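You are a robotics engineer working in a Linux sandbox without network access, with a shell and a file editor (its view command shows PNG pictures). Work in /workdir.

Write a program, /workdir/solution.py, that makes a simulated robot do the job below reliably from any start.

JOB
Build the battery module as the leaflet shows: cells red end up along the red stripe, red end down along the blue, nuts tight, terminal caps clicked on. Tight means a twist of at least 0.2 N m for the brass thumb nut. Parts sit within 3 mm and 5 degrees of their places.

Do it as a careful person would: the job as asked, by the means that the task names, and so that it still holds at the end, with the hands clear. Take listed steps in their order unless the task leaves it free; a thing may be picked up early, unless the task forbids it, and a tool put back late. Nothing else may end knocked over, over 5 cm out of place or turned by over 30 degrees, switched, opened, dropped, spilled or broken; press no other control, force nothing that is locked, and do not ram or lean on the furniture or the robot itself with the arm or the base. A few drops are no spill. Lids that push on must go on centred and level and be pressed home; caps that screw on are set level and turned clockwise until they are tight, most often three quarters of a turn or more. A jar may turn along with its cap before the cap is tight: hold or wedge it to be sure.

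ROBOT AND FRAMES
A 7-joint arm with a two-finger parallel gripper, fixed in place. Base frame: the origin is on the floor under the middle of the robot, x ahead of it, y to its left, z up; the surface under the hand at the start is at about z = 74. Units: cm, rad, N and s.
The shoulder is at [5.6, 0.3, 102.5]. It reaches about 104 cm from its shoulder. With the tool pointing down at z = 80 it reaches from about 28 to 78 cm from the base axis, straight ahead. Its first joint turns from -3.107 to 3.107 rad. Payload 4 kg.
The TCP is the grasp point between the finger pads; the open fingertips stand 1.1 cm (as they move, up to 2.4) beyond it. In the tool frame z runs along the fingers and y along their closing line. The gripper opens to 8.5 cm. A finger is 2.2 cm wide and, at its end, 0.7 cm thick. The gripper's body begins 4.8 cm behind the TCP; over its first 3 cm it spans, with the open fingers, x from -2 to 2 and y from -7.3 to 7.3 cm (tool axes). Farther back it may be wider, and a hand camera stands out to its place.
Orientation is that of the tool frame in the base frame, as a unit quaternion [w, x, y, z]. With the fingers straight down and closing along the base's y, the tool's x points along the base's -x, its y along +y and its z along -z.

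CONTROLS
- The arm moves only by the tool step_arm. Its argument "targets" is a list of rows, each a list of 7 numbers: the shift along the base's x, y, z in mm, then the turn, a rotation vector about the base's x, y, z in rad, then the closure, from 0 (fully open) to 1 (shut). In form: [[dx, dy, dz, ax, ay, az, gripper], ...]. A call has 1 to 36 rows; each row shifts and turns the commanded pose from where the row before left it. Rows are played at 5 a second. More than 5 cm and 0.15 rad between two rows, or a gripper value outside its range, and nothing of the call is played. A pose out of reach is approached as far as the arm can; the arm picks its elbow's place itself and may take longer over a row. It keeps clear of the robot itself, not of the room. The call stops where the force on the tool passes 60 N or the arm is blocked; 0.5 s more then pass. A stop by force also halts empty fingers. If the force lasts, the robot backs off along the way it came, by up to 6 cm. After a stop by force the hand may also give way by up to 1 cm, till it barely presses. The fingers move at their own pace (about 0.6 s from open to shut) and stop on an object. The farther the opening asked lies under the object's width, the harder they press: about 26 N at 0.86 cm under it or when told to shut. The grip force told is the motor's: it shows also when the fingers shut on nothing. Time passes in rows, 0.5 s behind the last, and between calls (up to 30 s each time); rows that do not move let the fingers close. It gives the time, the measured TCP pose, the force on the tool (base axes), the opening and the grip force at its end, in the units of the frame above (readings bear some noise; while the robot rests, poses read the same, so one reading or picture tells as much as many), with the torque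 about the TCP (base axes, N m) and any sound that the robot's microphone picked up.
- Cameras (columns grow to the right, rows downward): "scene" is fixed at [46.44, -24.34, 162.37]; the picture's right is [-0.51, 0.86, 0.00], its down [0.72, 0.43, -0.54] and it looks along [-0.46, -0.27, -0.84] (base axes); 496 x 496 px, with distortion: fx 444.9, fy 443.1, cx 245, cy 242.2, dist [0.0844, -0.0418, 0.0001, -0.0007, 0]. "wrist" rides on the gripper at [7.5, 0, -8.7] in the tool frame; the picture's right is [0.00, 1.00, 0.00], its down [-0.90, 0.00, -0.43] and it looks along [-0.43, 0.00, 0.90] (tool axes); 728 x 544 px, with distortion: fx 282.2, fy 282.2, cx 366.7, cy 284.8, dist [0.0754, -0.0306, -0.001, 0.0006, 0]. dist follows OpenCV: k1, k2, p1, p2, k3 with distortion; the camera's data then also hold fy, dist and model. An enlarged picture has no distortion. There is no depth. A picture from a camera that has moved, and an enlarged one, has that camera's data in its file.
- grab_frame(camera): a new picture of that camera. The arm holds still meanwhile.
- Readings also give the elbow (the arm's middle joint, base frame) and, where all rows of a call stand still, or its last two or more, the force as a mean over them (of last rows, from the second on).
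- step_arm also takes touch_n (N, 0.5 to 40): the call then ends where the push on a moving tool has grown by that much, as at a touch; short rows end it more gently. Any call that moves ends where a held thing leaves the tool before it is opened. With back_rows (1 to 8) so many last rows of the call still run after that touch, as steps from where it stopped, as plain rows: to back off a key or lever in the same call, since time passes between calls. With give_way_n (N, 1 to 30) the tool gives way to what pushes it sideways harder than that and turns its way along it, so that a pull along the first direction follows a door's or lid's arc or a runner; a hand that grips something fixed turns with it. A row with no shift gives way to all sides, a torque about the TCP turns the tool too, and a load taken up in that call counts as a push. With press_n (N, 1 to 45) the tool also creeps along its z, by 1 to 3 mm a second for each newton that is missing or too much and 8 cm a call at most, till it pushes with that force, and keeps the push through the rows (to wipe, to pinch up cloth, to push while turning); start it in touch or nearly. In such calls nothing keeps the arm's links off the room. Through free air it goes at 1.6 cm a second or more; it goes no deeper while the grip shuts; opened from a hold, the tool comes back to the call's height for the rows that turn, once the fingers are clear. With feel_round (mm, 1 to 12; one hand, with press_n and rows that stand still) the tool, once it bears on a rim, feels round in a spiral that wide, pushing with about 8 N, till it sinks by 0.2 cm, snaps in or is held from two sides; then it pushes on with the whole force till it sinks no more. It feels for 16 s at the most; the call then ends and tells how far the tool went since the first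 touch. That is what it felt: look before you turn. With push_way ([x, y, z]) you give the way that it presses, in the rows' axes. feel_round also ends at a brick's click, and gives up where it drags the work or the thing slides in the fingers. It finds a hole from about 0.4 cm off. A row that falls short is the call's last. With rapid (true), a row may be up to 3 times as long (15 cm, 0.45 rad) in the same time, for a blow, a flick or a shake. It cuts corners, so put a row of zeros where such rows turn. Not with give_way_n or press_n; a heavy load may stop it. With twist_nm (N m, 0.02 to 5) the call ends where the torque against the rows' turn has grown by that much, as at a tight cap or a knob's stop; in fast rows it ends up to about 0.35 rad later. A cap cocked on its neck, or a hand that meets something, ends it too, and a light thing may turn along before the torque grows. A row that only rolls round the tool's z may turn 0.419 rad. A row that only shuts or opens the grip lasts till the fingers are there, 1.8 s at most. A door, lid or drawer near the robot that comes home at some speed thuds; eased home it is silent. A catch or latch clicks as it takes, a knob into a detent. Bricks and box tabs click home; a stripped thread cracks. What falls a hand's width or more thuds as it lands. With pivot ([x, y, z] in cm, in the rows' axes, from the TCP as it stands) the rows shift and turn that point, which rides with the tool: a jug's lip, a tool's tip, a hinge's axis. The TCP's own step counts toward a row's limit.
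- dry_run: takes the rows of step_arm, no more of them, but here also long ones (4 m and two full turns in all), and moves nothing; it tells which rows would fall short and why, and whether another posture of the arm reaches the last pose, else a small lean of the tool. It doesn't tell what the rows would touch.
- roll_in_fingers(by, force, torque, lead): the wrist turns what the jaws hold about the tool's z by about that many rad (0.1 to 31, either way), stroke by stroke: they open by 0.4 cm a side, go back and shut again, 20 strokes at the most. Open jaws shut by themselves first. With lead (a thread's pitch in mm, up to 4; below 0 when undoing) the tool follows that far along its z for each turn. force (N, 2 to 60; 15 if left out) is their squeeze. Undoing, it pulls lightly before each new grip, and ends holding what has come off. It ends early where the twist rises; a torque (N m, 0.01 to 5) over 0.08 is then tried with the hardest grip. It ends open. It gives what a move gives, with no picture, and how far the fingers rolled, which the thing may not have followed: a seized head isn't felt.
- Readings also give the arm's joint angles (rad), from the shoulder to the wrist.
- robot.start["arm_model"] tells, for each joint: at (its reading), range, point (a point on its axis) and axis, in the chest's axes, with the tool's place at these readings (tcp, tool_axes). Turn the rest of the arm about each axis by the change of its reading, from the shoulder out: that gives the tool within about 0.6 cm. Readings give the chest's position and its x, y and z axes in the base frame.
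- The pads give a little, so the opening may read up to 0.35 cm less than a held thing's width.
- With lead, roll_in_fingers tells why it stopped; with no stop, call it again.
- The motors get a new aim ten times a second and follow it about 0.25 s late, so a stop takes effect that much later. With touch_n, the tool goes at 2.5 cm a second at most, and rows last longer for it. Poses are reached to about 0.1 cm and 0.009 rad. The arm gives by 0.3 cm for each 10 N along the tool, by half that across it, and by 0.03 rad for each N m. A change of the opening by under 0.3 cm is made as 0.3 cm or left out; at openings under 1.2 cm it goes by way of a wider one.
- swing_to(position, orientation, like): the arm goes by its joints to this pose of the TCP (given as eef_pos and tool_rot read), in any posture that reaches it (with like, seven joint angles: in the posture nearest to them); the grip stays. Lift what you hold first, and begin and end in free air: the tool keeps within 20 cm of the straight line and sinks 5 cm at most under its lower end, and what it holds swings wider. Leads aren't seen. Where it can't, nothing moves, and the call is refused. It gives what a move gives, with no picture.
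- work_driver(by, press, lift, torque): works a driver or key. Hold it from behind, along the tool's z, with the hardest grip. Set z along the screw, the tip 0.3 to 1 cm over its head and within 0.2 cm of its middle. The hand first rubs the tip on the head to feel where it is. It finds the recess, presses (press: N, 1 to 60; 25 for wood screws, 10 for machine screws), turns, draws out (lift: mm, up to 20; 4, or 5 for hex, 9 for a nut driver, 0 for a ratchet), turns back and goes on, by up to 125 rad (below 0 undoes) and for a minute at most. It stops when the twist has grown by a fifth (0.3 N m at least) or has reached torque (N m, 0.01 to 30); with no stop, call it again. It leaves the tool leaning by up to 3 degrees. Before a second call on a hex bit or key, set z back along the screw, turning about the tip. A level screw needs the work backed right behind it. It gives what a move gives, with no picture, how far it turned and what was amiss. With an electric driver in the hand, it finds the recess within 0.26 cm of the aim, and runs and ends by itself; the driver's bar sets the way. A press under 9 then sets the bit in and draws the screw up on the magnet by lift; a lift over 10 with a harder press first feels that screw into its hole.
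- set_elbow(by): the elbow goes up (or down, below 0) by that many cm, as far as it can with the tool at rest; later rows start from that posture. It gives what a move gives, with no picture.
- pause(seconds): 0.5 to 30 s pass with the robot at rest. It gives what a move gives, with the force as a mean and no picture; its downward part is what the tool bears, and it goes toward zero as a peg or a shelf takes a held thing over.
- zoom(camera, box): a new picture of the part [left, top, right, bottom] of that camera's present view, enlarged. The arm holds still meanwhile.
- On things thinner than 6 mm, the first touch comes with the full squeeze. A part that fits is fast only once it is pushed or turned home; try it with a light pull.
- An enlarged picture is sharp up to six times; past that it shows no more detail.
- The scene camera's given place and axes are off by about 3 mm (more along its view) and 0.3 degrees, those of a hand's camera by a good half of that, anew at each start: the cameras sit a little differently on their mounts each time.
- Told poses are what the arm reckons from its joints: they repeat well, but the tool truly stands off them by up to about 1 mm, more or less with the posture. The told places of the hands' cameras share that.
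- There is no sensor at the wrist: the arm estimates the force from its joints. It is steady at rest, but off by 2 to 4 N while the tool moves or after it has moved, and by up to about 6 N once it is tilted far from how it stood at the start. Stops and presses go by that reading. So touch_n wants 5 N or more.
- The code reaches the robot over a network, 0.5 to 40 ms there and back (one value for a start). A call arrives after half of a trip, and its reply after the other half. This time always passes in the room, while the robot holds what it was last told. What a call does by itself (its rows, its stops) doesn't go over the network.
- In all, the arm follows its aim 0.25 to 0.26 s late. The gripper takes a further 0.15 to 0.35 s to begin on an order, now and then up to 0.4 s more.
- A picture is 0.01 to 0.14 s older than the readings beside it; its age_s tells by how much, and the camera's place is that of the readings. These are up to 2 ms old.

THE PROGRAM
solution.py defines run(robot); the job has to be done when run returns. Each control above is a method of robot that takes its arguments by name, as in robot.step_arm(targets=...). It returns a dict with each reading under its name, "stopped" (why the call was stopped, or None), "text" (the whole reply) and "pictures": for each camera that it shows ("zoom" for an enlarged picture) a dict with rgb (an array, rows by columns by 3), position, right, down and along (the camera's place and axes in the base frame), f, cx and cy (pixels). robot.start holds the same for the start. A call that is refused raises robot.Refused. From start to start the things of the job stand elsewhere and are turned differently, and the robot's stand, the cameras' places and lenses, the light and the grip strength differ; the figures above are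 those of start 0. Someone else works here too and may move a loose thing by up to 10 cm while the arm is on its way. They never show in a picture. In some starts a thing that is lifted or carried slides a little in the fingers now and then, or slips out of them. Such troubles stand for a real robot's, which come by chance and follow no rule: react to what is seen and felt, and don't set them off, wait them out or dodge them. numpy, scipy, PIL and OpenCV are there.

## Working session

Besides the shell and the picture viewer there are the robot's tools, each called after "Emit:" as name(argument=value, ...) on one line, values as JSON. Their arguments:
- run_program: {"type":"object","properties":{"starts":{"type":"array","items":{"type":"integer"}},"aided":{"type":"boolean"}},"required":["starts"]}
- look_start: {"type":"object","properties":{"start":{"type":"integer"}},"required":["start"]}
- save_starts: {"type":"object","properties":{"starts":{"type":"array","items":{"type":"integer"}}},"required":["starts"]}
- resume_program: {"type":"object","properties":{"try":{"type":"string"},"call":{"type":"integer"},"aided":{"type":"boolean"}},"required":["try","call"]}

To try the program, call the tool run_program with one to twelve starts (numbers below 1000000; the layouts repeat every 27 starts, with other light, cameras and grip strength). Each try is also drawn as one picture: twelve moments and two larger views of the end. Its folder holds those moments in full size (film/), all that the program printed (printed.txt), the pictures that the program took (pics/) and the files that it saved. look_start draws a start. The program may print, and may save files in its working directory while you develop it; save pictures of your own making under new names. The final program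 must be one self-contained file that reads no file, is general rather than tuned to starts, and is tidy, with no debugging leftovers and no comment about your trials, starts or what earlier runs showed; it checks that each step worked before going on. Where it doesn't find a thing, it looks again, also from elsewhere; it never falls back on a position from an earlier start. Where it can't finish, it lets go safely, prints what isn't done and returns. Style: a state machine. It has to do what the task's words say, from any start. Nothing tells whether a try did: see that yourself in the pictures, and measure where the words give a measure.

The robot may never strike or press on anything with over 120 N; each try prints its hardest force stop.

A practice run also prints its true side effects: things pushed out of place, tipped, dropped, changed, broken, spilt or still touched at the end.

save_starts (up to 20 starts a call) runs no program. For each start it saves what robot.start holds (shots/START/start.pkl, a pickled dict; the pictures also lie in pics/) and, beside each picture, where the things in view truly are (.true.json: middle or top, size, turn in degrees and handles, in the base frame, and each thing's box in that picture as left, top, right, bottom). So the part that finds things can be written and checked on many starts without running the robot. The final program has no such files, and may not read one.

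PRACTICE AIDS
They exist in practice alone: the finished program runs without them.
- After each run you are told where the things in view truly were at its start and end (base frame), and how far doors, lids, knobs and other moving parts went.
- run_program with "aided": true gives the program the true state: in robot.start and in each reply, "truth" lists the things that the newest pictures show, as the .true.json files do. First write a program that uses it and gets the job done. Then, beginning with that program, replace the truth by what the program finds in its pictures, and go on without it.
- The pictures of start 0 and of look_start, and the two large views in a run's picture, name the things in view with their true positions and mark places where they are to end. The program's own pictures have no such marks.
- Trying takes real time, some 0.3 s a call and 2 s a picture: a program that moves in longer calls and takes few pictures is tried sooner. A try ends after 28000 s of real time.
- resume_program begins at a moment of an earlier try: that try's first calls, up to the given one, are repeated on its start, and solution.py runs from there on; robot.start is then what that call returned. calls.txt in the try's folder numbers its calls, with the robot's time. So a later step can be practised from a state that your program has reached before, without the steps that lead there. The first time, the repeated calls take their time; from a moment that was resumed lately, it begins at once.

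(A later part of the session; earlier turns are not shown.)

```bash
cd /workdir && cat src/70_job*
```

```text
# ---------------------------------------------------------------- the leaflet's steps

@dataclass(frozen=True)
class Step:
    label: str
    name: str
    place: tuple            # of the middle of the part's underside, in the base's frame
    entry: float            # how far above its seat the part first meets the module
    yaw: float = 0.0
    red_up: bool = True
    copper: bool = False
    tightens: bool = False  # the nut is on its post already
    onward: float = 0.0     # the way along the base's x in which the row of cells grows

    def seats(self, thing):
        """The poses, in the base's frame, in which the part is rightly seated."""
        span = thing.kind.span
        yaws = YAWS if not span else [self.yaw] if self.name == 'bar' else [0, np.pi]
        return [at(*self.place, yaw) @ (UPRIGHT if self.red_up else RED_END_DOWN) for yaw in yaws]

    def preference(self, tool):
        """Extra cost of a tool pose in the base's frame."""
        if self.name == 'nut':
            return np.inf if tool[2, 2] > -0.9995 else 0.5 * (1 - tool[0, 0] * np.sign(self.place[0]))
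        if self.name in ('frame', 'bar'):
            return 0.6 * abs(tool[0, 0])
        return 3.0 * abs(tool[0, 1]) + 0.8 * (1 - self.onward * tool[0, 0]) if self.name == 'cell' else 0.0


def leaflet_steps(base):
    """The steps in the leaflet's order.

    Both nuts are run down before either is tightened: a lone tight nut would tip the clamp plate.
    """
    outward = np.sign(base[:2, 0] @ (base[:2, 3] - SHOULDER[:2])) or 1
    row = list(enumerate((x * outward for x in (-3.9, -1.3, 1.3, 3.9)), 1))
    return [Step('cooling plate', 'cooler', (0, 0, 3.6), 0.9),
            *(Step(f'cell {n} on the blue side', 'cell', (x, 1.8, 1.5), 2.1, red_up=False, onward=outward)
              for n, x in row),
            *(Step(f'cell {n} on the red side', 'cell', (x, -1.8, 1.5), 2.1, onward=outward) for n, x in row),
            Step('upper frame', 'frame', (0, 0, 7.0), 3.0),
            Step('copper bus bar', 'bar', (0, 1.8, 8.0), 0.2, yaw=np.pi, copper=True),
            Step('nickel bus bar', 'bar', (0, -1.8, 8.0), 0.2),
            Step('clamp plate', 'clamp', (0, 0, 8.3), 2.3),
            Step('first nut', 'nut', (POST_X, 0, 9.1), 0.9),
            Step('second nut', 'nut', (-POST_X, 0, 9.1), 0.9),
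            Step('tightening of the second nut', 'nut', (-POST_X, 0, 9.05), 0.9, tightens=True),
            Step('tightening of the first nut', 'nut', (POST_X, 0, 9.05), 0.9, tightens=True),
            Step('red cap', 'red cap', (2.6, -1.8, 9.55), 1.0),
            Step('black cap', 'black cap', (-2.6, 1.8, 9.55), 1.0)]


# ---------------------------------------------------------------- the state machine

COPPER_WARMTH = 0.35
NUT_TWIST = 0.32            # N m
LEAST_TWIST = 0.26
RUN_DOWN = 27.0             # turn that takes a nut from the start of its thread to just above the plate
PATIENCE = 200              # states that one step may take; a setback counts as ten


class Job:
    """Each state is a method that returns the next state."""

    def __init__(self, robot):
        self.robot = robot
        self.arm = Arm(robot)
        self.eye = Eye(robot, self.arm)
        self.world = World()
        self.planner = Planner(self.world, self.arm)
        scene = View(robot.start['pictures']['scene'])
        self.world.ground.update(scene, Solids())
        self.bearing = bearing_of(scene.on_plane(scene.centre[None], TABLE)[0])
        self.reset()

    def reset(self):
        self.steps = leaflet_steps(np.eye(4))
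        self.ready = False          # the base stands well and the camera is calibrated
        self.plan = None
        self.in_hand = None         # pose of the held part in the tool's frame
        self.site = None            # pose of the module as seen from where the hand is
        self.misses = 0             # tries at seating the held part
        self.lookouts = iter(())    # poses from which a stray part is yet to be sought
        self.patience = PATIENCE

    def run(self):
        state = self.survey
        while state:
            self.patience -= 1
            try:
                state = state() if self.patience > 0 else self.give_up()
            except Exception as setback:
                print(f'Setback in {state.__name__}: {setback}')
                self.patience -= 10
                self.planner.shunned.append(self.arm.pose)
                state = self.recover

    @property
    def step(self):
        return self.steps[0]

    @property
    def base(self):
        if not self.world.one('base'):
            raise Setback('the base is not where it was')
        return self.world.one('base')

    # ---- moving and looking

    def carry_along(self):
        if self.world.held:
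            self.world.held.pose = self.arm.pose @ self.in_hand

    def load(self):
        """Points on the held part, in the tool's frame."""
        return carry(self.in_hand, self.world.held.kind.shape.skin) if self.world.held else np.zeros((0, 3))

    def travel(self, goal):
        opening = max(self.arm.opening, FULL_OPENING * (1 - self.arm.closure))
        self.arm.follow(self.planner.way(self.arm.aim, goal, opening, self.load()))
        self.carry_along()

    def rise(self, height=SAFE_HEIGHT):
        """Goes straight up until the fingers and their load are at this height above the table."""
        arm = self.arm
        lowest = carry(arm.aim, np.vstack([*finger_solids(arm.opening).hulls(), self.load()]))[:, 2].min()
        if lowest < TABLE + height:
            arm.follow([within_reach(T) for T in line(arm.aim, shifted(arm.aim, UP * (TABLE + height - lowest)))])
        self.carry_along()

    def withdraw(self, height=SAFE_HEIGHT):
        """Takes the empty hand up, opens it and looks down."""
        self.rise(height)
        if self.arm.wound:
            self.arm.unwind()
        self.arm.grip(FULL_OPENING)
        return self.look()

    def look(self):
        view = self.eye.wide()
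        self.world.update(view)
        return view

    def look_from(self, tool):
        self.arm.ask_opening(FULL_OPENING)
        self.travel(tool)
        return self.look()

    def above(self, tool):
        """The pose over a tool pose in which the open hand is clear of everything."""
        above = within_reach(shifted(tool, UP * max(5.0, TABLE + 10.8 - tool[2, 3])))
        while hand_room(above, FULL_OPENING, self.world.solids()) < 0.7 and above[2, 3] < TABLE + 25:
            above = within_reach(shifted(above, UP))
        return above

    def look_from_above(self, tool):
        """Takes a picture from above a tool pose, unless the hand is there already. Tells whether it did."""
        above = self.above(tool)
        if distance(above[:3, 3], self.arm.pose[:3, 3]) < 2.5 and lean_between(above, self.arm.pose) < 0.4:
            return False
        self.look_from(above)
        return True

    def overviews(self):
        """Poses from which the table is seen, the likeliest first."""
        for reach, tilt, height, turns in ((44, 0.45, 34, (-0.33, 0.33)), (32, 0.2, 30, (0.3, -0.3)),
                                           (58, 0.4, 28, (-0.4, 0, 0.4)), (44, 0.4, 34, (0.8, -0.8, -1.3, 1.3))):
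            for bearing in np.clip(self.bearing + np.array(turns), -3.0, 3.0):
                tool = pose(polar(reach, bearing, TABLE + height), pointing_down(bearing, tilt))
                if self.planner.overhang(tool) < 5:
                    yield tool

    def search(self, found, most=None):
        """Looks from one place after another until found() holds."""
        for tool in itertools.islice(self.overviews(), most):
            if found():
                break
            self.look_from(tool)
        return found()

    def locate_module(self, view):
        """Measures the module from where the hand is, since the arm's reckoning is a little off in each posture.

        Tells whether the picture, as far as it shows the module, agrees with the result.
        """
        base = self.base
        for slack in (0.08, 0.25):
            sigma = np.array([slack, slack, 0.04, 0.001, 0.001, slack / 16])
            fit = fit_edges(view, self.world.shape_of(base), base.pose, sigma, self.world.surroundings(base))
            if fit.support > 0.45:
                self.site = fit.pose
                return True
        self.site = base.pose
        return fit.share < 0.1

    # ---- getting ready

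    def survey(self):
        self.arm.grip(FULL_OPENING)
        self.arm.swing(wrap(self.bearing - 0.33))
        self.search(lambda: not any(self.world.missing(name) for name in KINDS), most=4)
        if not self.search(lambda: self.world.one('base')):
            raise Setback('the base was not found')
        self.bearing = bearing_of(self.base.middle)
        return self.choose

    def move_base(self):
        """Slides the base to where the hand can stand upright over all of it. Parts in its way are moved first."""
        base, arm = self.base, self.arm
        site = self.planner.new_site(base)
        if site is None:
            self.look_from(self.planner.vantage(base.skin[::20], but=[base]))
            raise Setback('there is no free place for the base')
        grip, goal, self.planner.track, blockers = site
        if blockers:
            self.plan = next(filter(None, map(self.plan_for, blockers)), None)
            if self.plan is None:
                raise Setback('the way of the base cannot be cleared')
            return self.approach
        if self.look_from_above(grip.tool):
            return self.choose
        self.reach_down(grip.tool, grip.opening, 1.5)
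        self.squeeze(grip)
        try:
            arm.play([T @ inverse(grip.in_hand) for T in line(base.pose, goal, 0.8)])
            reached = arm.pose @ grip.in_hand
            base.pose, base.sharpness = at(*reached[:2, 3], TABLE, yaw_of(reached)), 0.0
        finally:
            arm.grip(grip.opening)
        self.withdraw()
        return self.choose

    def calibrate(self):
        """Finds how the camera truly sits, from three views of the base."""
        base, views = self.base, []
        for turned in (-1.3, 0.0, 1.3):
            yaw = bearing_of(base.middle) + turned
            self.travel(within_reach(pose(base.pose[:3, 3] + UP * 15.5, pointing_down(yaw))))
            if not self.world.confirm(self.eye.wide(), base):
                raise Setback('the base is not where it was')
            views.append(self.eye.close_up(np.vstack(base.solids.hulls())))
        for _ in range(2):
            fits = [fit_edges(view, base.kind.shape, base.pose, np.array([0.25, 0.25, 0.15, 0.004, 0.004, 0.02]),
                              self.world.surroundings(base)) for view in views]
            if min(fit.support for fit in fits) < 0.5:
                raise Setback('the base was not seen well')
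            correction, T = calibrate(views, fits)
            base.pose = at(*T[:2, 3], TABLE, yaw_of(T))
        self.eye.correction = correction
        for thing in self.world.things:
            thing.sharpness = 0.0
        self.steps, self.ready, self.planner.track = leaflet_steps(base.pose), True, Solids()
        return self.choose

    # ---- parts that have gone astray

    def lose(self, name, *hints):
        """Begins a search for a part that may lie anywhere and in any attitude, likeliest near the hints."""
        self.world.lose(name, hints)
        self.lookouts = self.hiding_places(hints)

    def hiding_places(self, hints):
        """Poses that look at the hints, over the whole table, and then in between the larger things."""
        for hint in hints[:1] * 2:
            yield self.planner.vantage(circle(*hint[:2, 3], TABLE + 1, 6.0, 12))
        yield from itertools.islice(self.overviews(), 2)
        shelters = [thing for name in ('base', 'tray', 'rack') for thing in self.world.all(name)]
        for thing in sorted(shelters, key=lambda thing: distance(thing.middle, (hints or [self.arm.pose])[0][:3, 3])):
            for _ in range(4):
                yield self.planner.vantage(thing.skin[::20], but=self.world.things)

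    def examine(self):
        """Looks closely at a part whose attitude is in doubt."""
        doubted = self.world.unsure()[0]
        self.look_from(self.planner.vantage(doubted.skin[::len(doubted.skin) // 40], but=[doubted]))
        for thing in self.world.unsure():
            if distance(thing.middle, doubted.middle) < 3:
                self.world.pinpoint(self.eye.close_up(np.vstack(thing.solids.hulls(1.0))), thing)
        return self.choose

    # ---- choosing a part and a grip

    def suitable(self):
        """The loose parts that could serve the present step."""
        things = self.world.all(self.step.name)
        return [thing for thing in things if thing.warmth > COPPER_WARMTH] if self.step.copper else things

    def turning(self, thing):
        """By how many quarter turns a part is off the attitude that the step needs; -1 for one that is askew."""
        return -1 if thing.askew else 1 - round(thing.pose[2, 2]) * (1 if self.step.red_up else -1)

    def plan_for(self, thing):
        """What to do next with this part: mount it, turn it, bring it nearer or take it out of the way."""
        planner, step, base = self.planner, self.step, self.base

        def mounting():
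            plan = planner.mount(thing, step, base)
            return plan.cost if plan else np.inf

        if not self.ready or thing not in self.suitable():
            standing = not thing.askew and abs(thing.pose[2, 2]) > 0.9
            return (standing and planner.relocate(thing, upright_grips(thing))) or planner.righting(thing, True)
        if self.turning(thing) == 0:
            plan = planner.mount(thing, step, base) or planner.relocate(thing, upright_grips(thing), mounting)
            if plan or thing.kind.span:
                return plan
        return planner.righting(thing, step.red_up, mounting)

    def best_plan(self):
        """The easiest plan for a part that is askew, else for one of those that need least turning."""
        things = sorted(self.suitable(), key=lambda thing: -self.world.solids(but=[thing]).gap(thing.middle + UP, 8.0))
        for turning in (-1, 0, 1, 2):
            plans = (self.plan_for(thing) for thing in things if self.turning(thing) == turning)
            plans = list(itertools.islice(filter(None, plans), 1 if turning else 3))
            if plans:
                return min(plans, key=lambda plan: plan.cost)
        return None

    def choose(self):
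        world = self.world
        if not self.steps:
            return self.finish
        if not self.search(lambda: world.one('base')):
            raise Setback('the base was not found')
        if self.mounted_part():
            return self.tighten if self.step.tightens else self.verify
        if world.unsure():
            return self.examine
        lookout = next(self.lookouts, None) if any(map(world.missing, world.astray)) else None
< truncated lines 332-417 >
....pose, grip.centre) - carry(before, grip.centre)) * (1, 1, 0))
        if distance(arm.pose[:3, 3], centred[:3, 3]) > (0.05 if thing.name == 'nut' else 0.1):
            arm.go(centred, 0.05)

    def squeeze(self, grip):
        arm = self.arm
        arm.grip(grip.width - 1.0)
        if not grip.width - 0.45 < arm.opening < grip.width + 0.2:
            opening = arm.opening
            arm.grip(grip.opening)
            raise Setback(f'the fingers closed to {opening} cm, not on the part')

    def approach(self):
        """Looks at the part from where the hand is to come down, and plans anew until that place holds good."""
        planned, grip = self.plan.thing, self.plan.grip
        if not self.look_from_above(shifted(grip.tool, 4.5 * (grip.way - UP))):
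            return self.take
        thing = min(self.world.all(planned.name), key=lambda thing: distance(thing.middle, planned.middle), default=None)
        if thing is None or distance(thing.middle, planned.middle) > 3 or not thing.sure:
            return self.choose
        self.plan = self.plan_for(thing)
        return self.approach if self.plan else self.choose

    def lift(self, thing, grip):
        """Lifts the gripped part. One that is askew may be caught under something, and is lifted by touch."""
        arm = self.arm
        off_centre = carry(inverse(arm.pose) @ thing.pose, grip.centre) - carry(grip.in_hand, grip.centre)
        self.in_hand, self.misses = shifted(grip.in_hand, off_centre * (1, 0, 1)), 0
        self.world.drop([thing])
        self.world.held = thing
        if not thing.askew:
            arm.go(shifted(arm.aim, UP * grip.lift), pace=1.5)
        elif arm.feel(shifted(arm.aim, grip.way * grip.lift), 14):
            self.world.things.append(self.let_go(grip.opening - grip.width))
            raise Setback('the part is caught')

    def take(self):
        thing, grip, arm = self.plan.thing, self.plan.grip, self.arm
        try:
            self.reach_down(grip.tool, grip.opening, min(grip.lift + 1.0, 4.5), grip.way)
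            self.centre_on(thing, grip)
            self.squeeze(grip)
            self.lift(thing, grip)
        except Setback:
            if not self.world.held:
                thing.sure = False
                self.lose(thing.name, thing.pose)
            arm.play(line(arm.aim, shifted(arm.aim, grip.way * 4.5)))
            raise
        return self.bring if self.plan.mounts else self.set_down

    def measure_held(self, view):
        """Measures how the part sits in the fingers: as before, slid or turned. Tells whether it was seen."""
        held, tool, grip = self.world.held, self.arm.pose, self.plan.grip
        self.carry_along()
        ahead = unit(np.cross(tool[:3, 1], -UP))
        axes = np.column_stack([ahead, tool[:3, 1], np.cross(ahead, tool[:3, 1])])
        pivot, blockers = carry(held.pose, grip.centre), self.world.solids(but=[held])
        spin = float(HOLDS[held.name].is_round and held.kind.span > 0)
        lean = 0.02 if held.kind.radius > 2 or held.name == 'cell' else 0.002

        def fitted(slide, pitch, *sigma):
            start = shifted(nudged(held.pose, (0, 0, 0, 0, pitch, 0), pivot, axes)[0], slide)
            return fit_edges(view, held.kind.shape, start, np.array(sigma), blockers, pivot=pivot + slide, axes=axes)

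        fit = fitted(0, 0, 0.012, 0.04, 0.3, lean / 2, lean, 0.004 + 0.03 * spin)
        slides = [(0, 0), (0.9 * axes[:, 2], 0), (-0.9 * tool[:3, :3] @ grip.tool[2, :3], 0)]
        for slide, pitch in slides + [(0, pitch) for pitch in (0.3, -0.3, 0.6, -0.6, 0.9, -0.9)]:
            loose = fitted(slide, pitch, 0.3, 0.05, 0.4, 2 * lean, 0.12, 0.004 + 0.1 * spin)
            fit = loose if loose.support > max(0.42, fit.support) + (0.08 if lean > 0.01 else 0.15) else fit
            if fit.support > 0.55:
                break
        if fit.support < 0.4:
            return False
        held.pose, self.in_hand = fit.pose, inverse(tool) @ fit.pose
        return True

    def let_go(self, play):
        self.arm.grip(self.plan.grip.width + play)
        held, self.world.held = self.world.held, None
        return held

    def set_down(self):
        """Puts the held part down on the table, by touch."""
        goal, arm, held = self.plan.goal, self.arm, self.world.held
        self.travel(within_reach(shifted(goal, UP * 4.5) @ inverse(self.in_hand)))
        view = self.eye.wide()
        seen = self.measure_held(view)
        self.world.update(view)
        others, tool = self.world.solids(but=[held]), goal @ inverse(self.in_hand)
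        if others.gap(carry(goal, held.kind.shape.skin)).min() < 0.5:
            raise Setback('the free place is taken')
        if not np.isfinite(strain(tool, STRETCH + 0.5)) or hand_room(shifted(tool, UP / 2), arm.opening, others) < 0:
            raise Setback('the part has turned in the fingers')
        if not arm.feel(shifted(tool, UP * 0.9), 9):
            arm.feel(shifted(tool, -UP * 0.2), 6, pace=0.2)
        as_planned = seen and arm.pose[2, 3] < tool[2, 3] + 0.5 and not held.askew and not self.misses
        self.world.things.append(self.let_go(1.0))
        held.pose, held.sharpness = shifted(goal, UP * (TABLE - carry(goal, held.kind.shape.skin)[:, 2].min())), 0.0
        held.askew = all(abs(rest[2, 2] - goal[2, 2]) > 0.02 for rest in held.kind.rests)
        held.sure = as_planned and not held.askew
        if not held.sure:
            self.lose(held.name, held.pose)
        self.withdraw(8.5)
        return self.choose

    # ---- mounting it

    def over_seat(self, rise=0.0, aside=0.0):
        """The tool pose that holds the part so far above and beside its seat."""
        return self.site @ at(y=aside, z=rise) @ self.plan.goal @ inverse(self.in_hand)

    def height_left(self):
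        return self.arm.pose[2, 3] - self.over_seat()[2, 3]

    def check_grip(self, view):
        """Makes sure that the part can still be seated as it sits in the fingers."""
        if not self.measure_held(view):
            raise Setback('the part was not seen in the fingers')
        tool, held = self.over_seat(), self.world.held
        room = hand_room(tool, self.plan.grip.width + 0.5, self.world.solids(but=[held]))
        askew = held.name == 'nut' and (np.hypot(*self.in_hand[:2, 3]) > 0.16 or tool[2, 2] > -0.9994)
        if askew or room < -0.05 or not np.isfinite(strain(tool, STRETCH + 0.7)):
            raise Setback('the part has shifted in the fingers')

    def bring(self):
        """Carries the part over the module and looks at both."""
        self.site = self.base.pose
        self.travel(within_reach(self.over_seat(max(SAFE_HEIGHT - 0.7 - self.step.place[2], self.step.entry + 1.2))))
        view = self.eye.wide()
        self.check_grip(view)
        self.world.update(view)
        moved = distance(self.site[:3, 3], self.base.pose[:3, 3]) > 1.0
        self.site = self.base.pose
        return self.bring if moved else self.align

    def align(self):
        """Brings the part to just above its seat, by pictures that show both."""
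        step, arm, held = self.step, self.arm, self.world.held
        rise = step.entry + 0.55
        aside = 0.2 * np.sign(step.place[1]) if step.name == 'cell' else 0.0
        arm.go(within_reach(self.over_seat(max(rise, self.height_left()), aside)), 0.07)
        if arm.feel(self.over_seat(rise, aside), 9):
            raise Setback('the part met something above its seat')
        for _ in range(4):
            self.carry_along()
            target = carry(self.site, circle(*step.place[:2], step.place[2] + step.entry, 3.0, 8))
            view = self.eye.close_up(np.vstack(held.solids.hulls(0.6) + [target]))
            self.check_grip(view)
            if not self.locate_module(view):
                raise Setback('the module is not where it was')
            corners = carry(self.in_hand, np.vstack(held.kind.shape.solids.hulls()))
            miss = carry(self.over_seat(rise, aside), corners) - carry(arm.pose, corners)
            if np.linalg.norm(miss[:, :2], axis=1).max() < 0.15:
                arm.go(self.over_seat(rise), 0.04)
                return self.screw if step.name == 'nut' else self.insert
            arm.go(self.over_seat(rise, aside), 0.05)
        raise Setback('the part could not be lined up')

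    def insert(self):
        """Lowers the part into its seat, feeling round for it after a miss. A cap is pressed until it snaps on."""
        arm, is_cap = self.arm, 'cap' in self.step.name
        force = 26 + 4 * self.misses if is_cap else 10 + 3 * self.misses
        arm.feel(self.over_seat(-0.03 * force), force, pace=0.2)
        if self.misses and self.height_left() > self.step.entry - 0.4 and not is_cap:
            arm.feel_round(10)
        if self.height_left() < 0.25 and (not is_cap or arm.snapped):
            return self.release
        self.misses += 1
        arm.go(self.over_seat(self.step.entry + 0.55))
        if self.misses > 2:
            raise Setback('the part does not go in')
        return self.align

    def screw(self):
        """Sets the nut on its post and runs it down to just above the clamp plate."""
        arm, turned = self.arm, 0.0
        arm.feel(self.over_seat(0.35), 6, pace=0.1)
        if self.height_left() > 0.82:
            raise Setback('the nut does not go onto its post')
        self.world.held, nut = None, self.world.held
        while turned < RUN_DOWN - 1:
            turned += arm.roll(RUN_DOWN - turned, force=15)
            if arm.reading['stopped']:
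                break
        self.world.held = nut
        return self.release

    def release(self):
        part = self.let_go(1.2 if self.step.name == 'nut' else 0.55)
        part.pose = self.plan.goal
        self.world.mounted.append(part)
        return self.verify

    def mounted_part(self):
        """The part that sits at the present step's place, or None."""
        return next((part for part in self.world.mounted
                     if part.name == self.step.name and distance(part.pose[:2, 3], self.step.place[:2]) < 1), None)

    def tighten(self):
        """Turns a nut that is on its post until it is tight."""
        arm, nut = self.arm, self.mounted_part()

        def tool(site):
            tools = [grip.tool for grip in upright_grips(Thing('nut', site @ nut.pose), tilts=(0,))]
            return min(tools, key=lambda T: self.planner.effort(T, 0) + self.step.preference(inverse(site) @ T))

        self.look_from_above(tool(self.base.pose))
        self.reach_down(shifted(tool(self.base.pose), UP * 1.8), 3.8)
        if not self.locate_module(self.eye.wide()):
            raise Setback('the module is not where it was')
        self.reach_down(tool(self.site), 3.8)
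        for _ in range(3):
            arm.roll(15, force=30, torque=NUT_TWIST)
            if arm.reading['stopped']:
                break
        short_of_it = re.search(r'at about ([\d.]+) n m', arm.text)
        if 'torque asked' not in arm.text and not (short_of_it and float(short_of_it.group(1)) >= LEAST_TWIST):
            raise Setback('the nut did not come tight')
        nut.pose = at(*self.step.place)
        return self.verify

    def in_place(self, view, part, least_support):
        """Whether a picture shows a mounted part on its seat. A nut that is not yet tight may stand a little higher."""
        self.locate_module(view)
        seat = self.site @ part.pose
        self.world.mounted.remove(part)
        fit = fit_edges(view, part.kind.shape, seat, np.array([0.03, 0.03, 0.25, 0.01, 0.01, 0.005]), self.world.solids())
        self.world.mounted.append(part)
        proud, loose_nut = fit.pose[2, 3] - seat[2, 3], part.name == 'nut' and not self.step.tightens
        if fit.support < least_support or not -0.35 < proud < (0.6 if loose_nut else 0.35):
            return False
        part.pose = shifted(part.pose, UP * max(proud - 0.15, 0) * loose_nut)
        return True

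    def second_look(self, part):
        """An enlarged picture of a mounted part, from a new side."""
        edges = carry(self.base.pose @ part.pose, part.kind.shape.edges[::4, :3])
        self.travel(self.planner.vantage(edges))
        return self.eye.close_up(np.vstack([edges - 2.0, edges + 2.0]))

    def verify(self):
        """Checks in a picture, and in doubt in two more, that the part sits in its place."""
        step, part = self.step, self.mounted_part()
        if not (self.in_place(self.withdraw(SAFE_HEIGHT + 1.5), part, 0.4)
                or any(self.in_place(self.second_look(part), part, 0.5) for _ in range(2))):
            self.world.mounted.remove(part)
            self.lose(part.name, self.site @ part.pose)
            if step.tightens:
                self.steps.insert(0, replace(step, label='nut', tightens=False))
            raise Setback(f'the {step.label} is not in its place')
        self.steps.pop(0)
        self.patience, self.planner.shunned, self.planner.visited = PATIENCE, [], []
        return self.choose

    # ---- troubles and the end

    def holds_part(self):
        """Whether the part is still in the fingers. If it is not, the search for it begins."""
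        held, plan = self.world.held, self.plan
        if held and (self.arm.opening < plan.grip.width - 0.5 or 'left the tool' in self.arm.text):
            self.carry_along()
            self.world.held = None
            fallen = shifted(held.pose, UP * (TABLE - held.skin[:, 2].min()))
            self.lose(held.name, fallen, *([self.base.pose @ plan.goal] if plan.mounts else []))
        return self.world.held is not None

    def recover(self):
        """Gets the hand clear and looks anew. A part that is still held is set aside, to be taken afresh."""
        holding = self.holds_part()
        if self.arm.wound and abs(self.arm.reading['joint angles'][2]) > 1.2:
            self.rise(20)
            self.arm.swing(self.bearing)
        if not holding:
            self.withdraw()
            return self.choose if self.world.things else self.survey
        self.rise()
        plan = self.planner.setting_aside(self.world.held, replace(self.plan.grip, in_hand=self.in_hand), self.step.red_up)
        if plan is None:
            raise Setback('there is no place to set the part aside')
        self.plan = plan
        return self.set_down

    def give_up(self):
        """Lets go safely and tells what is left."""
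        try:
            if self.holds_part():
                self.recover()()
            self.rise(20)
        except (Setback, self.robot.Refused):
            self.arm.play(line(self.arm.aim, shifted(self.arm.aim, -UP * 15), 0.5), touch_n=6)
            self.arm.grip(self.arm.opening + 1.0)
            self.arm.play([shifted(self.arm.aim, UP * 12)])
        print('Not done: ' + ', '.join(step.label for step in self.steps))

    def finish(self):
        self.rise(20)
        print('The module is built.')


def run(robot):
    Job(robot).run()
```

```bash
cd /workdir && sed -n 328,420p src/70_job.py
```

```text
            return self.tighten if self.step.tightens else self.verify
        if world.unsure():
            return self.examine
        lookout = next(self.lookouts, None) if any(map(world.missing, world.astray)) else None
        if lookout is not None:
            self.look_from(lookout)
            return self.choose
        if not self.ready:
            return self.calibrate if self.planner.site_ok(self.base.pose) else self.move_base
        if not self.search(self.suitable):
            self.lose(self.step.name)
            raise Setback(f'the part for the {self.step.label} was not found')
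        return self.choose if world.unsure() else self.choose_grip

    def choose_grip(self):
        self.plan = self.best_plan()
        if self.plan:
            return self.approach
        return self.rake if self.step.name == 'clamp' and not self.world.one('clamp').askew else self.make_room

    def make_room(self):
        """Plans to take away the nearest part that may be in the way."""
        wanted = self.suitable()
        gaps = {other: min(other.solids.gap(thing.skin).min() for thing in wanted)
                for other in self.world.things if other.name in HANDLES and other not in wanted}
        blockers = [other for other in sorted(gaps, key=gaps.get) if gaps[other] < 3.5 or other.askew]
        self.plan = next(filter(None, map(self.plan_for, blockers)), None)
        return self.approach if self.plan else self.drag

    def drag(self):
        """Drags a part that cannot be gripped where it lies toward free room."""
        thing, arm = max(self.suitable(), key=lambda thing: thing.askew), self.arm
        dragging = self.planner.dragging(thing)
        if dragging is None:
            thing.sure = False
            raise Setback(f'no grip was found for the {self.step.label}')
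        tool, way = dragging
        back = -tool[:3, 2]
        self.travel(self.above(shifted(tool, 4.5 * (back - UP))))
        self.world.drop([thing])
        self.lose(thing.name, shifted(thing.pose, way), thing.pose)
        try:
            self.reach_down(shifted(tool, UP * 0.4), 0.0, way=back)
            arm.feel(shifted(tool, -UP * 0.5), 6, pace=0.2)
            pressed = shifted(arm.aim, -UP * 0.15)
            arm.play(line(pressed, shifted(pressed, way), 0.5))
        finally:
            arm.play(line(arm.aim, shifted(arm.aim, back * 4.5)))
        self.withdraw()
        return self.choose

    def rake(self):
        """Draws the clamp plate along its rest until it is within reach."""
        plate, arm = self.world.one('clamp'), self.arm
        raking = self.planner.raking(plate)
        if raking is None:
            return self.make_room
        hook, end = raking
        if self.look_from_above(hook):
            return self.choose
        self.reach_down(hook, RAKE_OPENING)
        arm.feel(end, 15)
        way = (arm.pose[:3, 3] - hook[:3, 3]) * (1, 1, 0)
        plate.pose, plate.sharpness = shifted(plate.pose, way - RAKE_GAP * unit(way)), 0.0
        arm.go(shifted(arm.aim, -RAKE_GAP * unit(way)))
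        self.withdraw(8.5)
        return self.choose

    # ---- taking a part

    def reach_down(self, tool, opening, clear=4.5, way=UP):
        """Lowers the open fingers to a pose, the last stretch by touch."""
        arm = self.arm
        arm.ask_opening(opening)
        entry = shifted(tool, way * min(clear, arm.aim[2, 3] - tool[2, 3]))
        above = within_reach(shifted(entry, UP * (arm.aim[2, 3] - entry[2, 3])))
        arm.follow([above] * 2 + line(above, entry))
        if arm.feel(tool, 9) and (arm.pose[:3, 3] - tool[:3, 3]) @ way > 0.25:
            raise Setback('the fingers met something on the way down')

    def centre_on(self, thing, grip):
        """Makes sure that the part is between the open fingers, and evens them out."""
        arm, before = self.arm, thing.pose
        fit = self.world.measure(self.eye.wide(), thing, 0.25, self.world.solids(but=[thing]), either_way=False)
        if fit.share < 0.25:
            return
        if fit.support < 0.4:
            raise Setback('the part is not between the fingers')
        thing.pose = fit.pose
        centred = shifted(grip.tool, (carry(thing.pose, grip.centre) - carry(before, grip.centre)) * (1, 1, 0))
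        if distance(arm.pose[:3, 3], centred[:3, 3]) > (0.05 if thing.name == 'nut' else 0.1):
            arm.go(centred, 0.05)
```

```bash
cd /workdir && cat src/50_arm.py; cat dev/ll.sh; cat dev/tail.py
```

```text
# ---------------------------------------------------------------- the arm

UPPER_ARM, FOREARM, HAND_LENGTH = 42.07, 31.44, 30.95
STRETCH = 72.0              # farthest distance of the wrist from the shoulder that is used
SAFE_HEIGHT = 11.5          # above all the parts


class Setback(Exception):
    """A step has not gone as planned."""


def pointing_down(yaw, tilt=0.0, roll=0.0):
    """Tool axes with the camera's side toward yaw; tilt lifts that side, roll lifts one finger."""
    return (at(yaw=yaw) @ about_x(np.pi) @ about_y(tilt) @ about_x(roll))[:3, :3]


def polar(reach, bearing, z):
    return np.array([SHOULDER[0] + reach * np.cos(bearing), SHOULDER[1] + reach * np.sin(bearing), z])


def wrist_of(T):
    return T[:3, 3] - HAND_LENGTH * T[:3, 2]


def strain(T, stretch=STRETCH):
    """How awkward a tool pose is for the arm with its elbow up; infinite where it can't be taken."""
    span = wrist_of(T) - SHOULDER
    length = np.linalg.norm(span)
    if not 24 < length <= stretch or np.hypot(span[0], span[1]) < 20:
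        return np.inf
    left = unit(np.cross(UP, span))
    droop = np.arccos((length ** 2 + FOREARM ** 2 - UPPER_ARM ** 2) / (2 * length * FOREARM))
    forearm = turn(left * droop) @ span / length
    hinge = unit(np.cross(forearm, T[:3, 2]))
    bend = angle_between(forearm, T[:3, 2])
    twist = angle_between(-hinge, T[:3, 1])
    margins = np.array([bend - 0.2, 1.99 - bend, hinge @ left + 0.3, 2.75 - twist])
    if margins.min() < 0:
        return np.inf
    return 0.05 * twist ** 2 + 0.15 * max(0.0, length - 70) ** 2 + 20 * (np.maximum(0.2 - margins, 0) ** 2).sum()


def within_reach(T):
    """The pose, drawn toward the robot as far as needed."""
    span = wrist_of(T) - SHOULDER
    flat = np.hypot(span[0], span[1])
    excess = max(0.0, flat - np.sqrt(max((STRETCH - 0.02) ** 2 - span[2] ** 2, 400)))
    return shifted(T, -excess * span * (1, 1, 0) / flat)


def arm_coordinates(T):
    """Reach, bearing, height, lean (2) and yaw; the last three are relative to the bearing."""
    bearing = bearing_of(T[:3, 3])
    axes = turn(-bearing * UP) @ T[:3, :3]
    lean = shortest_turn(-UP, axes[:, 2])
    return np.array([reach_of(T[:3, 3]), bearing, T[2, 3], lean[0], lean[1], yaw_of(turn(-lean) @ axes)])


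def arm_pose(coordinates):
    reach, bearing, z, lean_x, lean_y, yaw = coordinates
    return pose(polar(reach, bearing, z), turn(bearing * UP) @ turn([lean_x, lean_y, 0]) @ pointing_down(yaw))


def sweep(start, end, pace=4.0):
    """Poses from start (left out) to end on an arc round the robot, easing in and out."""
    a, b = arm_coordinates(start), arm_coordinates(end)
    change = b - a
    length = np.linalg.norm(change[:3] * (1, max(a[0], b[0]), 1))
    angle = abs(change[1] + change[5]) + np.hypot(change[3], change[4]) + abs(change[1]) * np.hypot(a[3], a[4])
    count = int(np.ceil(1.3 * max(length / pace, angle / 0.135, 0.1)))
    share = np.arange(1, count + 1) / count
    share -= 0.3 * np.sin(2 * np.pi * share) / (2 * np.pi)
    return [within_reach(arm_pose(a + s * change)) for s in share[:-1]] + [end]


def line(start, end, pace=3.0):
    """Poses from start (left out) to end on a straight line."""
    count = int(np.ceil(max(distance(start[:3, 3], end[:3, 3]) / pace, lean_between(start, end) / 0.13, 0.1)))
    return [blend(start, end, share) for share in np.arange(1, count + 1) / count]


class Arm:
    """The readings scatter a little, so moves are reckoned from the aim: the pose that the arm was sent to."""

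    def __init__(self, robot):
        self.robot = robot
        self.reading = robot.start
        self.aim = self.pose
        self.closure = float(np.clip(1 - self.opening / FULL_OPENING, 0, 1))
        self.wound = False          # whether the wrist and the elbow may have left their usual posture

    @property
    def pose(self):
        w, x, y, z = self.reading['tool_rot']
        return pose(self.reading['eef_pos'], Rotation.from_quat([x, y, z, w]).as_matrix())

    @property
    def opening(self):
        return float(self.reading['grip_width'])

    @property
    def text(self):
        return self.reading['text'].lower()

    @property
    def snapped(self):
        return re.search(r'heard:.*(snap|click)', self.text) is not None

    def solids(self):
        return hand_in_sight(self.opening).moved(self.pose)

    def note(self, reading):
        """Takes in the reply to a move whose end the robot chose."""
        self.reading = reading
        self.aim = self.pose

    def ask_opening(self, opening):
        """Sets the opening for the moves that follow."""
        self.closure = float(np.clip(1 - opening / FULL_OPENING, 0, 1))

    def play(self, poses, **options):
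        """Moves through the poses. Returns why the arm stopped early, or None."""
        stations = [self.aim]
        for goal in poses:
            stations += line(stations[-1], goal, 4.8)
        for first in range(0, len(stations) - 1, 36):
            batch = stations[first:first + 37]
            rows = [[*map(float, 10 * (b[:3, 3] - a[:3, 3])), *map(float, turn_vector(b[:3, :3] @ a[:3, :3].T)), self.closure]
                    for a, b in zip(batch, batch[1:])]
            self.reading, self.aim = self.robot.step_arm(targets=rows, **options), batch[-1]
            if self.reading['stopped'] or options.keys() - {'touch_n'}:
                self.aim = self.pose
            if self.reading['stopped']:
                return self.reading['stopped']
        return None

    def follow(self, poses, tolerance=0.2):
        """Moves through free air, and takes out what the arm then stands off the last pose."""
        goal = poses[-1]
        for _ in range(4):
            stop = self.play(poses)
            if stop:
                raise Setback(stop)
            self.aim = blend(self.aim, self.pose, 0.5 if distance(goal[:3, 3], self.pose[:3, 3]) < 0.25 else 1.0)
            miss, lean = distance(self.aim[:3, 3], goal[:3, 3]), lean_between(self.aim, goal)
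            if miss < tolerance and lean < 0.003 + 0.03 * tolerance:
                return
            poses = [goal]
        if miss > 1.5 or lean > 0.15:
            self.wound = True
            raise Setback('the arm does not get there')

    def go(self, goal, tolerance=0.2, pace=3.0):
        """Moves through free air in a straight line."""
        self.follow(line(self.aim, goal, pace), tolerance)

    def feel(self, goal, force, pace=0.5, **options):
        """Moves in a line until the goal or a touch. Tells whether it touched."""
        stop = self.play(line(self.aim, goal, pace), touch_n=force, **options)
        if stop and 'force' not in stop:
            raise Setback(stop)
        return bool(stop)

    def feel_round(self, force):
        """Feels in a spiral for the hole under the held part, and presses it in."""
        self.play([self.aim], press_n=force, feel_round=3, push_way=[0, 0, -1])

    def grip(self, opening):
        self.ask_opening(opening)
        self.play([self.aim] * 2)

    def roll(self, angle, force, **options):
        """Turns a nut down its thread, stroke by stroke. Returns how far the fingers rolled."""
        self.note(self.robot.roll_in_fingers(by=float(angle), force=force, lead=1.0, **options))
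        self.ask_opening(self.opening)
        self.wound = True
        return float(re.search(r'fingers rolled: (\S+)', self.text).group(1))

    def unwind(self):
        """Turns the wrist toward the middle of its range and lifts the elbow. The TCP stays where it is."""
        twist = self.reading['joint angles'][6]
        self.play([self.aim @ at(yaw=share * (twist - np.clip(twist, -1.2, 1.2))) for share in (0.5, 1.0)])
        self.note(self.robot.set_elbow(by=30))
        self.wound = False

    def swing(self, bearing):
        """Goes by the joints to a pose high over the table, in the usual posture with the elbow up."""
        self.wound = False
        x, y, z, w = map(float, Rotation.from_matrix(pointing_down(bearing, 0.45)).as_quat())
        self.note(self.robot.swing_to(position=polar(44, bearing, TABLE + 34).tolist(), orientation=[w, x, y, z],
                                      like=[float(bearing), 0.1, 0, 1.4, 0, 1.9, 0]))


class Eye:
    """The camera on the wrist."""

    def __init__(self, robot, arm):
        self.robot, self.arm = robot, arm
        self.lens = robot.start['pictures']['wrist']
        self.mount = inverse(arm.pose) @ View(self.lens).told
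        self.correction, self.balance = np.eye(4), NEUTRAL

    def wide(self):
        picture = self.robot.grab_frame(camera='wrist')['pictures']['wrist']
        view = View(picture, self.correction, self.arm.solids(), self.balance)
        self.balance = view.colours['balance']
        return view

    def close_up(self, points):
        """An enlarged picture of the points' surroundings."""
        lens, size = self.lens, np.array(self.lens['rgb'].shape[1::-1], float)
        local = carry(inverse(self.arm.pose @ self.mount @ self.correction), points)
        flat = local[:, :2] / np.maximum(local[:, 2:], 1.0)
        stretch = 1 + lens['dist'][0] * np.minimum((flat ** 2).sum(1, keepdims=True), 1.0)
        pixels = np.clip(lens['f'] * flat * stretch + (lens['cx'], lens['cy']), 0, size)
        low, high = pixels.min(0), pixels.max(0)
        half = size / 2 * np.clip(((high - low) / size).max() + 0.03, 0.36, 0.9)
        middle = np.clip((low + high) / 2, half, size - half)
        box = [int(round(value)) for value in (*(middle - half), *(middle + half))]
        picture = self.robot.zoom(camera='wrist', box=box)['pictures']['zoom']
        return View(picture, self.correction, self.arm.solids(), self.balance)
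#!/bin/bash
# compact log: ll.sh RUN FROM TO
awk -v a=${2:-0} -v b=${3:-99999} '{n=substr($1,2)+0} n>=a && n<=b' /workdir/runs/$1/log.txt | sed -E 's/stopped in row ([0-9]+): the force on the tool changed by as much.*/TOUCH \1/; s/ +/ /g; s/\[ /[/g; s/ \]/]/g; s/\{.touch_n.: ([0-9]+)\}/T\1/; s/ gone \[\] new \[\] missing \{\}//' | cut -c1-${W:-190}


# ======== development logging (not part of the final program)
import pickle as _pk, time as _time, traceback as _tb, builtins as _bi
_LOG = open('log.txt', 'w'); _J = [None]
np.set_printoptions(precision=3, suppress=True, linewidth=200)
def _log(*a):
    j = _J[0]
    _bi.print(f"[{j.robot._n} {j.arm.reading['time_s']:.0f}s]" if j else '', *a, file=_LOG, flush=True)
def print(*a):
    _log('PRINT', *a); _bi.print(f"[{_J[0].robot._n}]", *[str(x)[:150] for x in a])
_NAME = {id(k.shape): n for n, k in KINDS.items()}
_fit_edges = fit_edges; _QUIET = [0]
def _draw(view, items):
    im = np.ascontiguousarray(view.rgb.astype(np.uint8))
    for label, shape, T, bl in items:
        e, _ = edges_in_sight(view, shape, T, bl)
        uv = view.project(carry(T, e[:, :3]))
        for u, v in uv: cv2.circle(im, (int(round(u*16)), int(round(v*16))), 9, (255, 0, 255), -1, cv2.LINE_AA, 4)
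        if len(uv) and label: cv2.putText(im, label, (int(uv[:, 0].min()), int(uv[:, 1].min())-2), 0, 0.35, (255, 255, 0), 1, cv2.LINE_AA)
    cv2.imwrite(f'v{view.n:04d}.jpg', im[..., ::-1], [1, 88])
def fit_edges(view, shape, start, sigma, blockers=Solids(), **k):
    f = _fit_edges(view, shape, start, sigma, blockers, **k)
    if not _QUIET[0]:
        ax = k.get('axes', np.eye(3)); piv = k.get('pivot', start[:3, 3]); D = f.pose @ inverse(start)
        _log('   fit', view.n, _NAME.get(id(shape), 'module'), f'sup {f.support:.2f} sh {f.share:.2f} d', (carry(D, piv)-piv) @ ax, 'r', turn_vector(D[:3, :3]) @ ax, 'at', f.pose[:3, 3])
        view.items.append(('', shape, f.pose, blockers)); _draw(view, view.items)
    return f
def _wrap_eye(name):
    g = getattr(Eye, name)
    def w(self, *a):
        v = g(self, *a); v.n = self.robot._n; v.items = []
        j = _J[0]
        _pk.dump(dict(n=v.n, tool=self.arm.pose, w=self.arm.opening, corr=self.correction, in_hand=j.in_hand, astray=dict(j.world.astray), balance=self.balance, flags=[(t.askew, t.sure) for t in j.world.things], held=j.world.held and j.world.held.name,
                      things=[(t.name, t.pose, t.merit, t.warmth, t.sharpness) for t in j.world.things], mounted=[(t.name, t.pose) for t in j.world.mounted]), _STATE); _STATE.flush()
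        return v
    setattr(Eye, name, w)
_STATE = open('state.pkl', 'wb')
_wrap_eye('wide'); _wrap_eye('close_up')
_update = World.update
def _upd(self, view):
    before = {id(t): (t.name, t.middle) for t in self.things}; t0 = _time.process_time()
    _QUIET[0] += 1
    try: _update(self, view)
    finally: _QUIET[0] -= 1
    now = [(t.name, t.middle) for t in self.things]
    odd = [f"{t.name}{t.middle.round(1)}{'A' * t.askew}{'?' * (not t.sure)}z{t.pose[:3, 2].round(2)}m{t.merit:.2f}" for t in self.things if t.askew or not t.sure]
    gone = [f'{n}{p[:2].round(1)}' for n, p in before.values() if not any(m == n and distance(p, q) < 1 for m, q in now)]
    new = [f'{n}{p[:2].round(1)}' for n, p in now if not any(m == n and distance(p, q) < 1 for m, q in before.values())]
    _log('   update', view.n, f'{_time.process_time()-t0:.1f}s', 'gone', gone, 'new', new, 'missing', {n: self.missing(n) for n in KINDS if self.missing(n)}, *odd)
    view.items += [(t.name + ('v' if t.pose[2, 2] < -.7 else '' if t.pose[2, 2] > .7 else '-'), self.shape_of(t), t.pose, self.solids(but=[t])) for t in self.things]; _draw(view, view.items)
World.update = _upd
_pinpoint = World.pinpoint
def _pin(self, view, thing):
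    old = list(self.things); t0 = _time.process_time(); _QUIET[0] += 1
    try: _pinpoint(self, view, thing)
    finally: _QUIET[0] -= 1
    new = [t for t in self.things if t not in old]
    _log('   pinpoint', view.n, f'{_time.process_time()-t0:.1f}s', thing.name, [f"{t.middle.round(2)} askew {t.askew} z{t.pose[:3, 2].round(2)} x{t.pose[:3, 0].round(2)} merit {t.merit:.2f} sup {t.showing:.2f}" for t in new] or 'MIRAGE')
    _draw(view, [(t.name, t.kind.shape, t.pose, self.solids(but=[t])) for t in new])
World.pinpoint = _pin
# injected drops: DROPS = {label prefix: probability}
_RNG = [None]; _DONE = set()
_travel = Job.travel
def _trav(self, goal):
    held = self.world.held
    if held and DROPS and self.plan.mounts and self.step.label not in _DONE:
        _DONE.add(self.step.label)
        if _RNG[0].random() < max([p for k, p in DROPS.items() if self.step.label.startswith(k)] + [0]):
            poses = self.planner.way(self.arm.aim, goal, self.arm.opening, self.load())
            k = int(_RNG[0].integers(1, len(poses) + 1)); self.arm.play(poses[:k]); _log('INJECT drop', held.name, 'at', self.arm.pose[:3, 3], k, len(poses))
            self.arm.ask_opening(self.plan.grip.width + 1.5); self.arm.play((poses + poses[-1:] * 3)[k:k + 3])
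            self.arm.reading = dict(self.arm.reading, text='the held thing left the tool'); raise Setback('injected drop')
    return _travel(self, goal)
Job.travel = _trav
class _Spy:
    def __init__(s, r): s.__dict__['r'] = r
    def __getattr__(s, k):
        a = getattr(s.r, k)
        if k not in ('step_arm', 'roll_in_fingers', 'swing_to', 'pause', 'set_elbow'): return a
        def f(**kw):
            l = a(**kw); rows = kw.get('targets'); o = {x: y for x, y in kw.items() if x not in ('targets', 'position', 'orientation', 'like')}
            snd = [x for x in l['text'].split('\n') if any(w in x.lower() for w in ('sound', 'click', 'thud', 'hear', 'crack'))]
            _log(' ', k if not rows else f'{len(rows)}r {np.sum(rows, 0)[:3]/10}', o or '', 'p', l['eef_pos'], 'F', l['ft_force'], 'w', l['grip_width'], 'j37', round(l['joint angles'][2], 1), round(l['joint angles'][6], 1), (l['stopped'] or '')[:110], snd or '', {x: y for x, y in l.items() if 'roll' in x or 'strokes' in x} or '', l['text'][-300:] if 'feel_round' in kw else '')
            return l
        return f
def _wrap_state(name):
    g = getattr(Job, name)
    def w(self):
        _log('STATE', name, self.steps[0].label if self.steps else '')
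        if name in ('take', 'set_down'): g_ = self.plan.grip; _log('   plan', self.plan.thing.name, 'mounts' if self.plan.mounts else f'to {self.plan.goal[:3, 3].round(1)} side {g_.side.round(2)}', f'cost {self.plan.cost:.2f} w {g_.width} open {g_.opening:.1f} z', g_.tool[:3, 2].round(2), 'way', g_.way.round(2), 'c', g_.centre.round(2))
        if name in ('release', 'screw'): _log('   left %.2f' % self.height_left(), 'in hand', self.in_hand[:3, 3], self.in_hand[:3, 2])
        if name in SNAP and self.steps and self.ready: _pk.dump(_snapshot(self, name), open(f'snap{self.robot._n:04d}.pkl', 'wb'))
        try: return g(self)
        except (Setback, self.robot.Refused): raise
        except Exception: _log(_tb.format_exc()); _bi.print('BUG', _tb.format_exc()[-500:]); raise
    w.__name__ = name; setattr(Job, name, w)
SNAP = ('choose',)
def _snapshot(j, name):
    T = lambda t: dict(t.__dict__)
    return dict(state=name, n=j.robot._n, things=[T(t) for t in j.world.things], mounted=[T(t) for t in j.world.mounted], astray=j.world.astray, bare=np.packbits(j.world.ground.bare), top=np.packbits(j.world.ground.inland > 0), balance=j.eye.balance,
                corr=j.eye.correction, mount=j.eye.mount, lens={k: v for k, v in j.eye.lens.items() if k != 'rgb'}, bearing=j.bearing, left=[s.label for s in j.steps], row=[s.place[0] for s in j.steps if s.name == 'cell'], closure=j.arm.closure)
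for _n in STATES: _wrap_state(_n)
def run(robot):
    if RESUME:
        s = _pk.loads(RESUME); j = Job.__new__(Job); j.robot = _Spy(robot); j.arm = Arm(j.robot); j.arm.closure = s['closure']
        if 'eef_pos' not in robot.start: j.arm.reading = robot.pause(seconds=0.5)
        j.eye = Eye.__new__(Eye); j.eye.__dict__.update(robot=j.robot, arm=j.arm, lens=dict(s['lens'], rgb=np.zeros((544, 728, 3))), mount=s['mount'], correction=s['corr'], balance=s.get('balance', NEUTRAL))
        j.world = w = World(); j.planner = Planner(w, j.arm); w.astray = s.get('astray', {}); w.ground.bare = np.unpackbits(s['bare'])[:w.ground.bare.size].reshape(w.ground.bare.shape) > 0
        w.things = [Thing(**t) for t in s['things']]; w.mounted = [Thing(**t) for t in s['mounted']]
        j.bearing = s['bearing']; j.reset(); j.ready = True; j.steps = [x for x in leaflet_steps(w.one('base').pose) if x.label in s['left']]
        j.survey = getattr(j, s['state']); _J[0] = j; j.look()
    else: j = Job(_Spy(robot))
    _J[0] = j; _RNG[0] = np.random.default_rng(int(abs(robot.start['eef_pos'][0] * 1000 + robot.start['eef_pos'][1] * 77)) + SEED + int(np.asarray(robot.start['pictures']['scene']['rgb']).sum() if not RESUME else 0))
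    try: j.run()
    except Exception: _log(_tb.format_exc()); _bi.print(_tb.format_exc()[-900:])
    _log('END')
```

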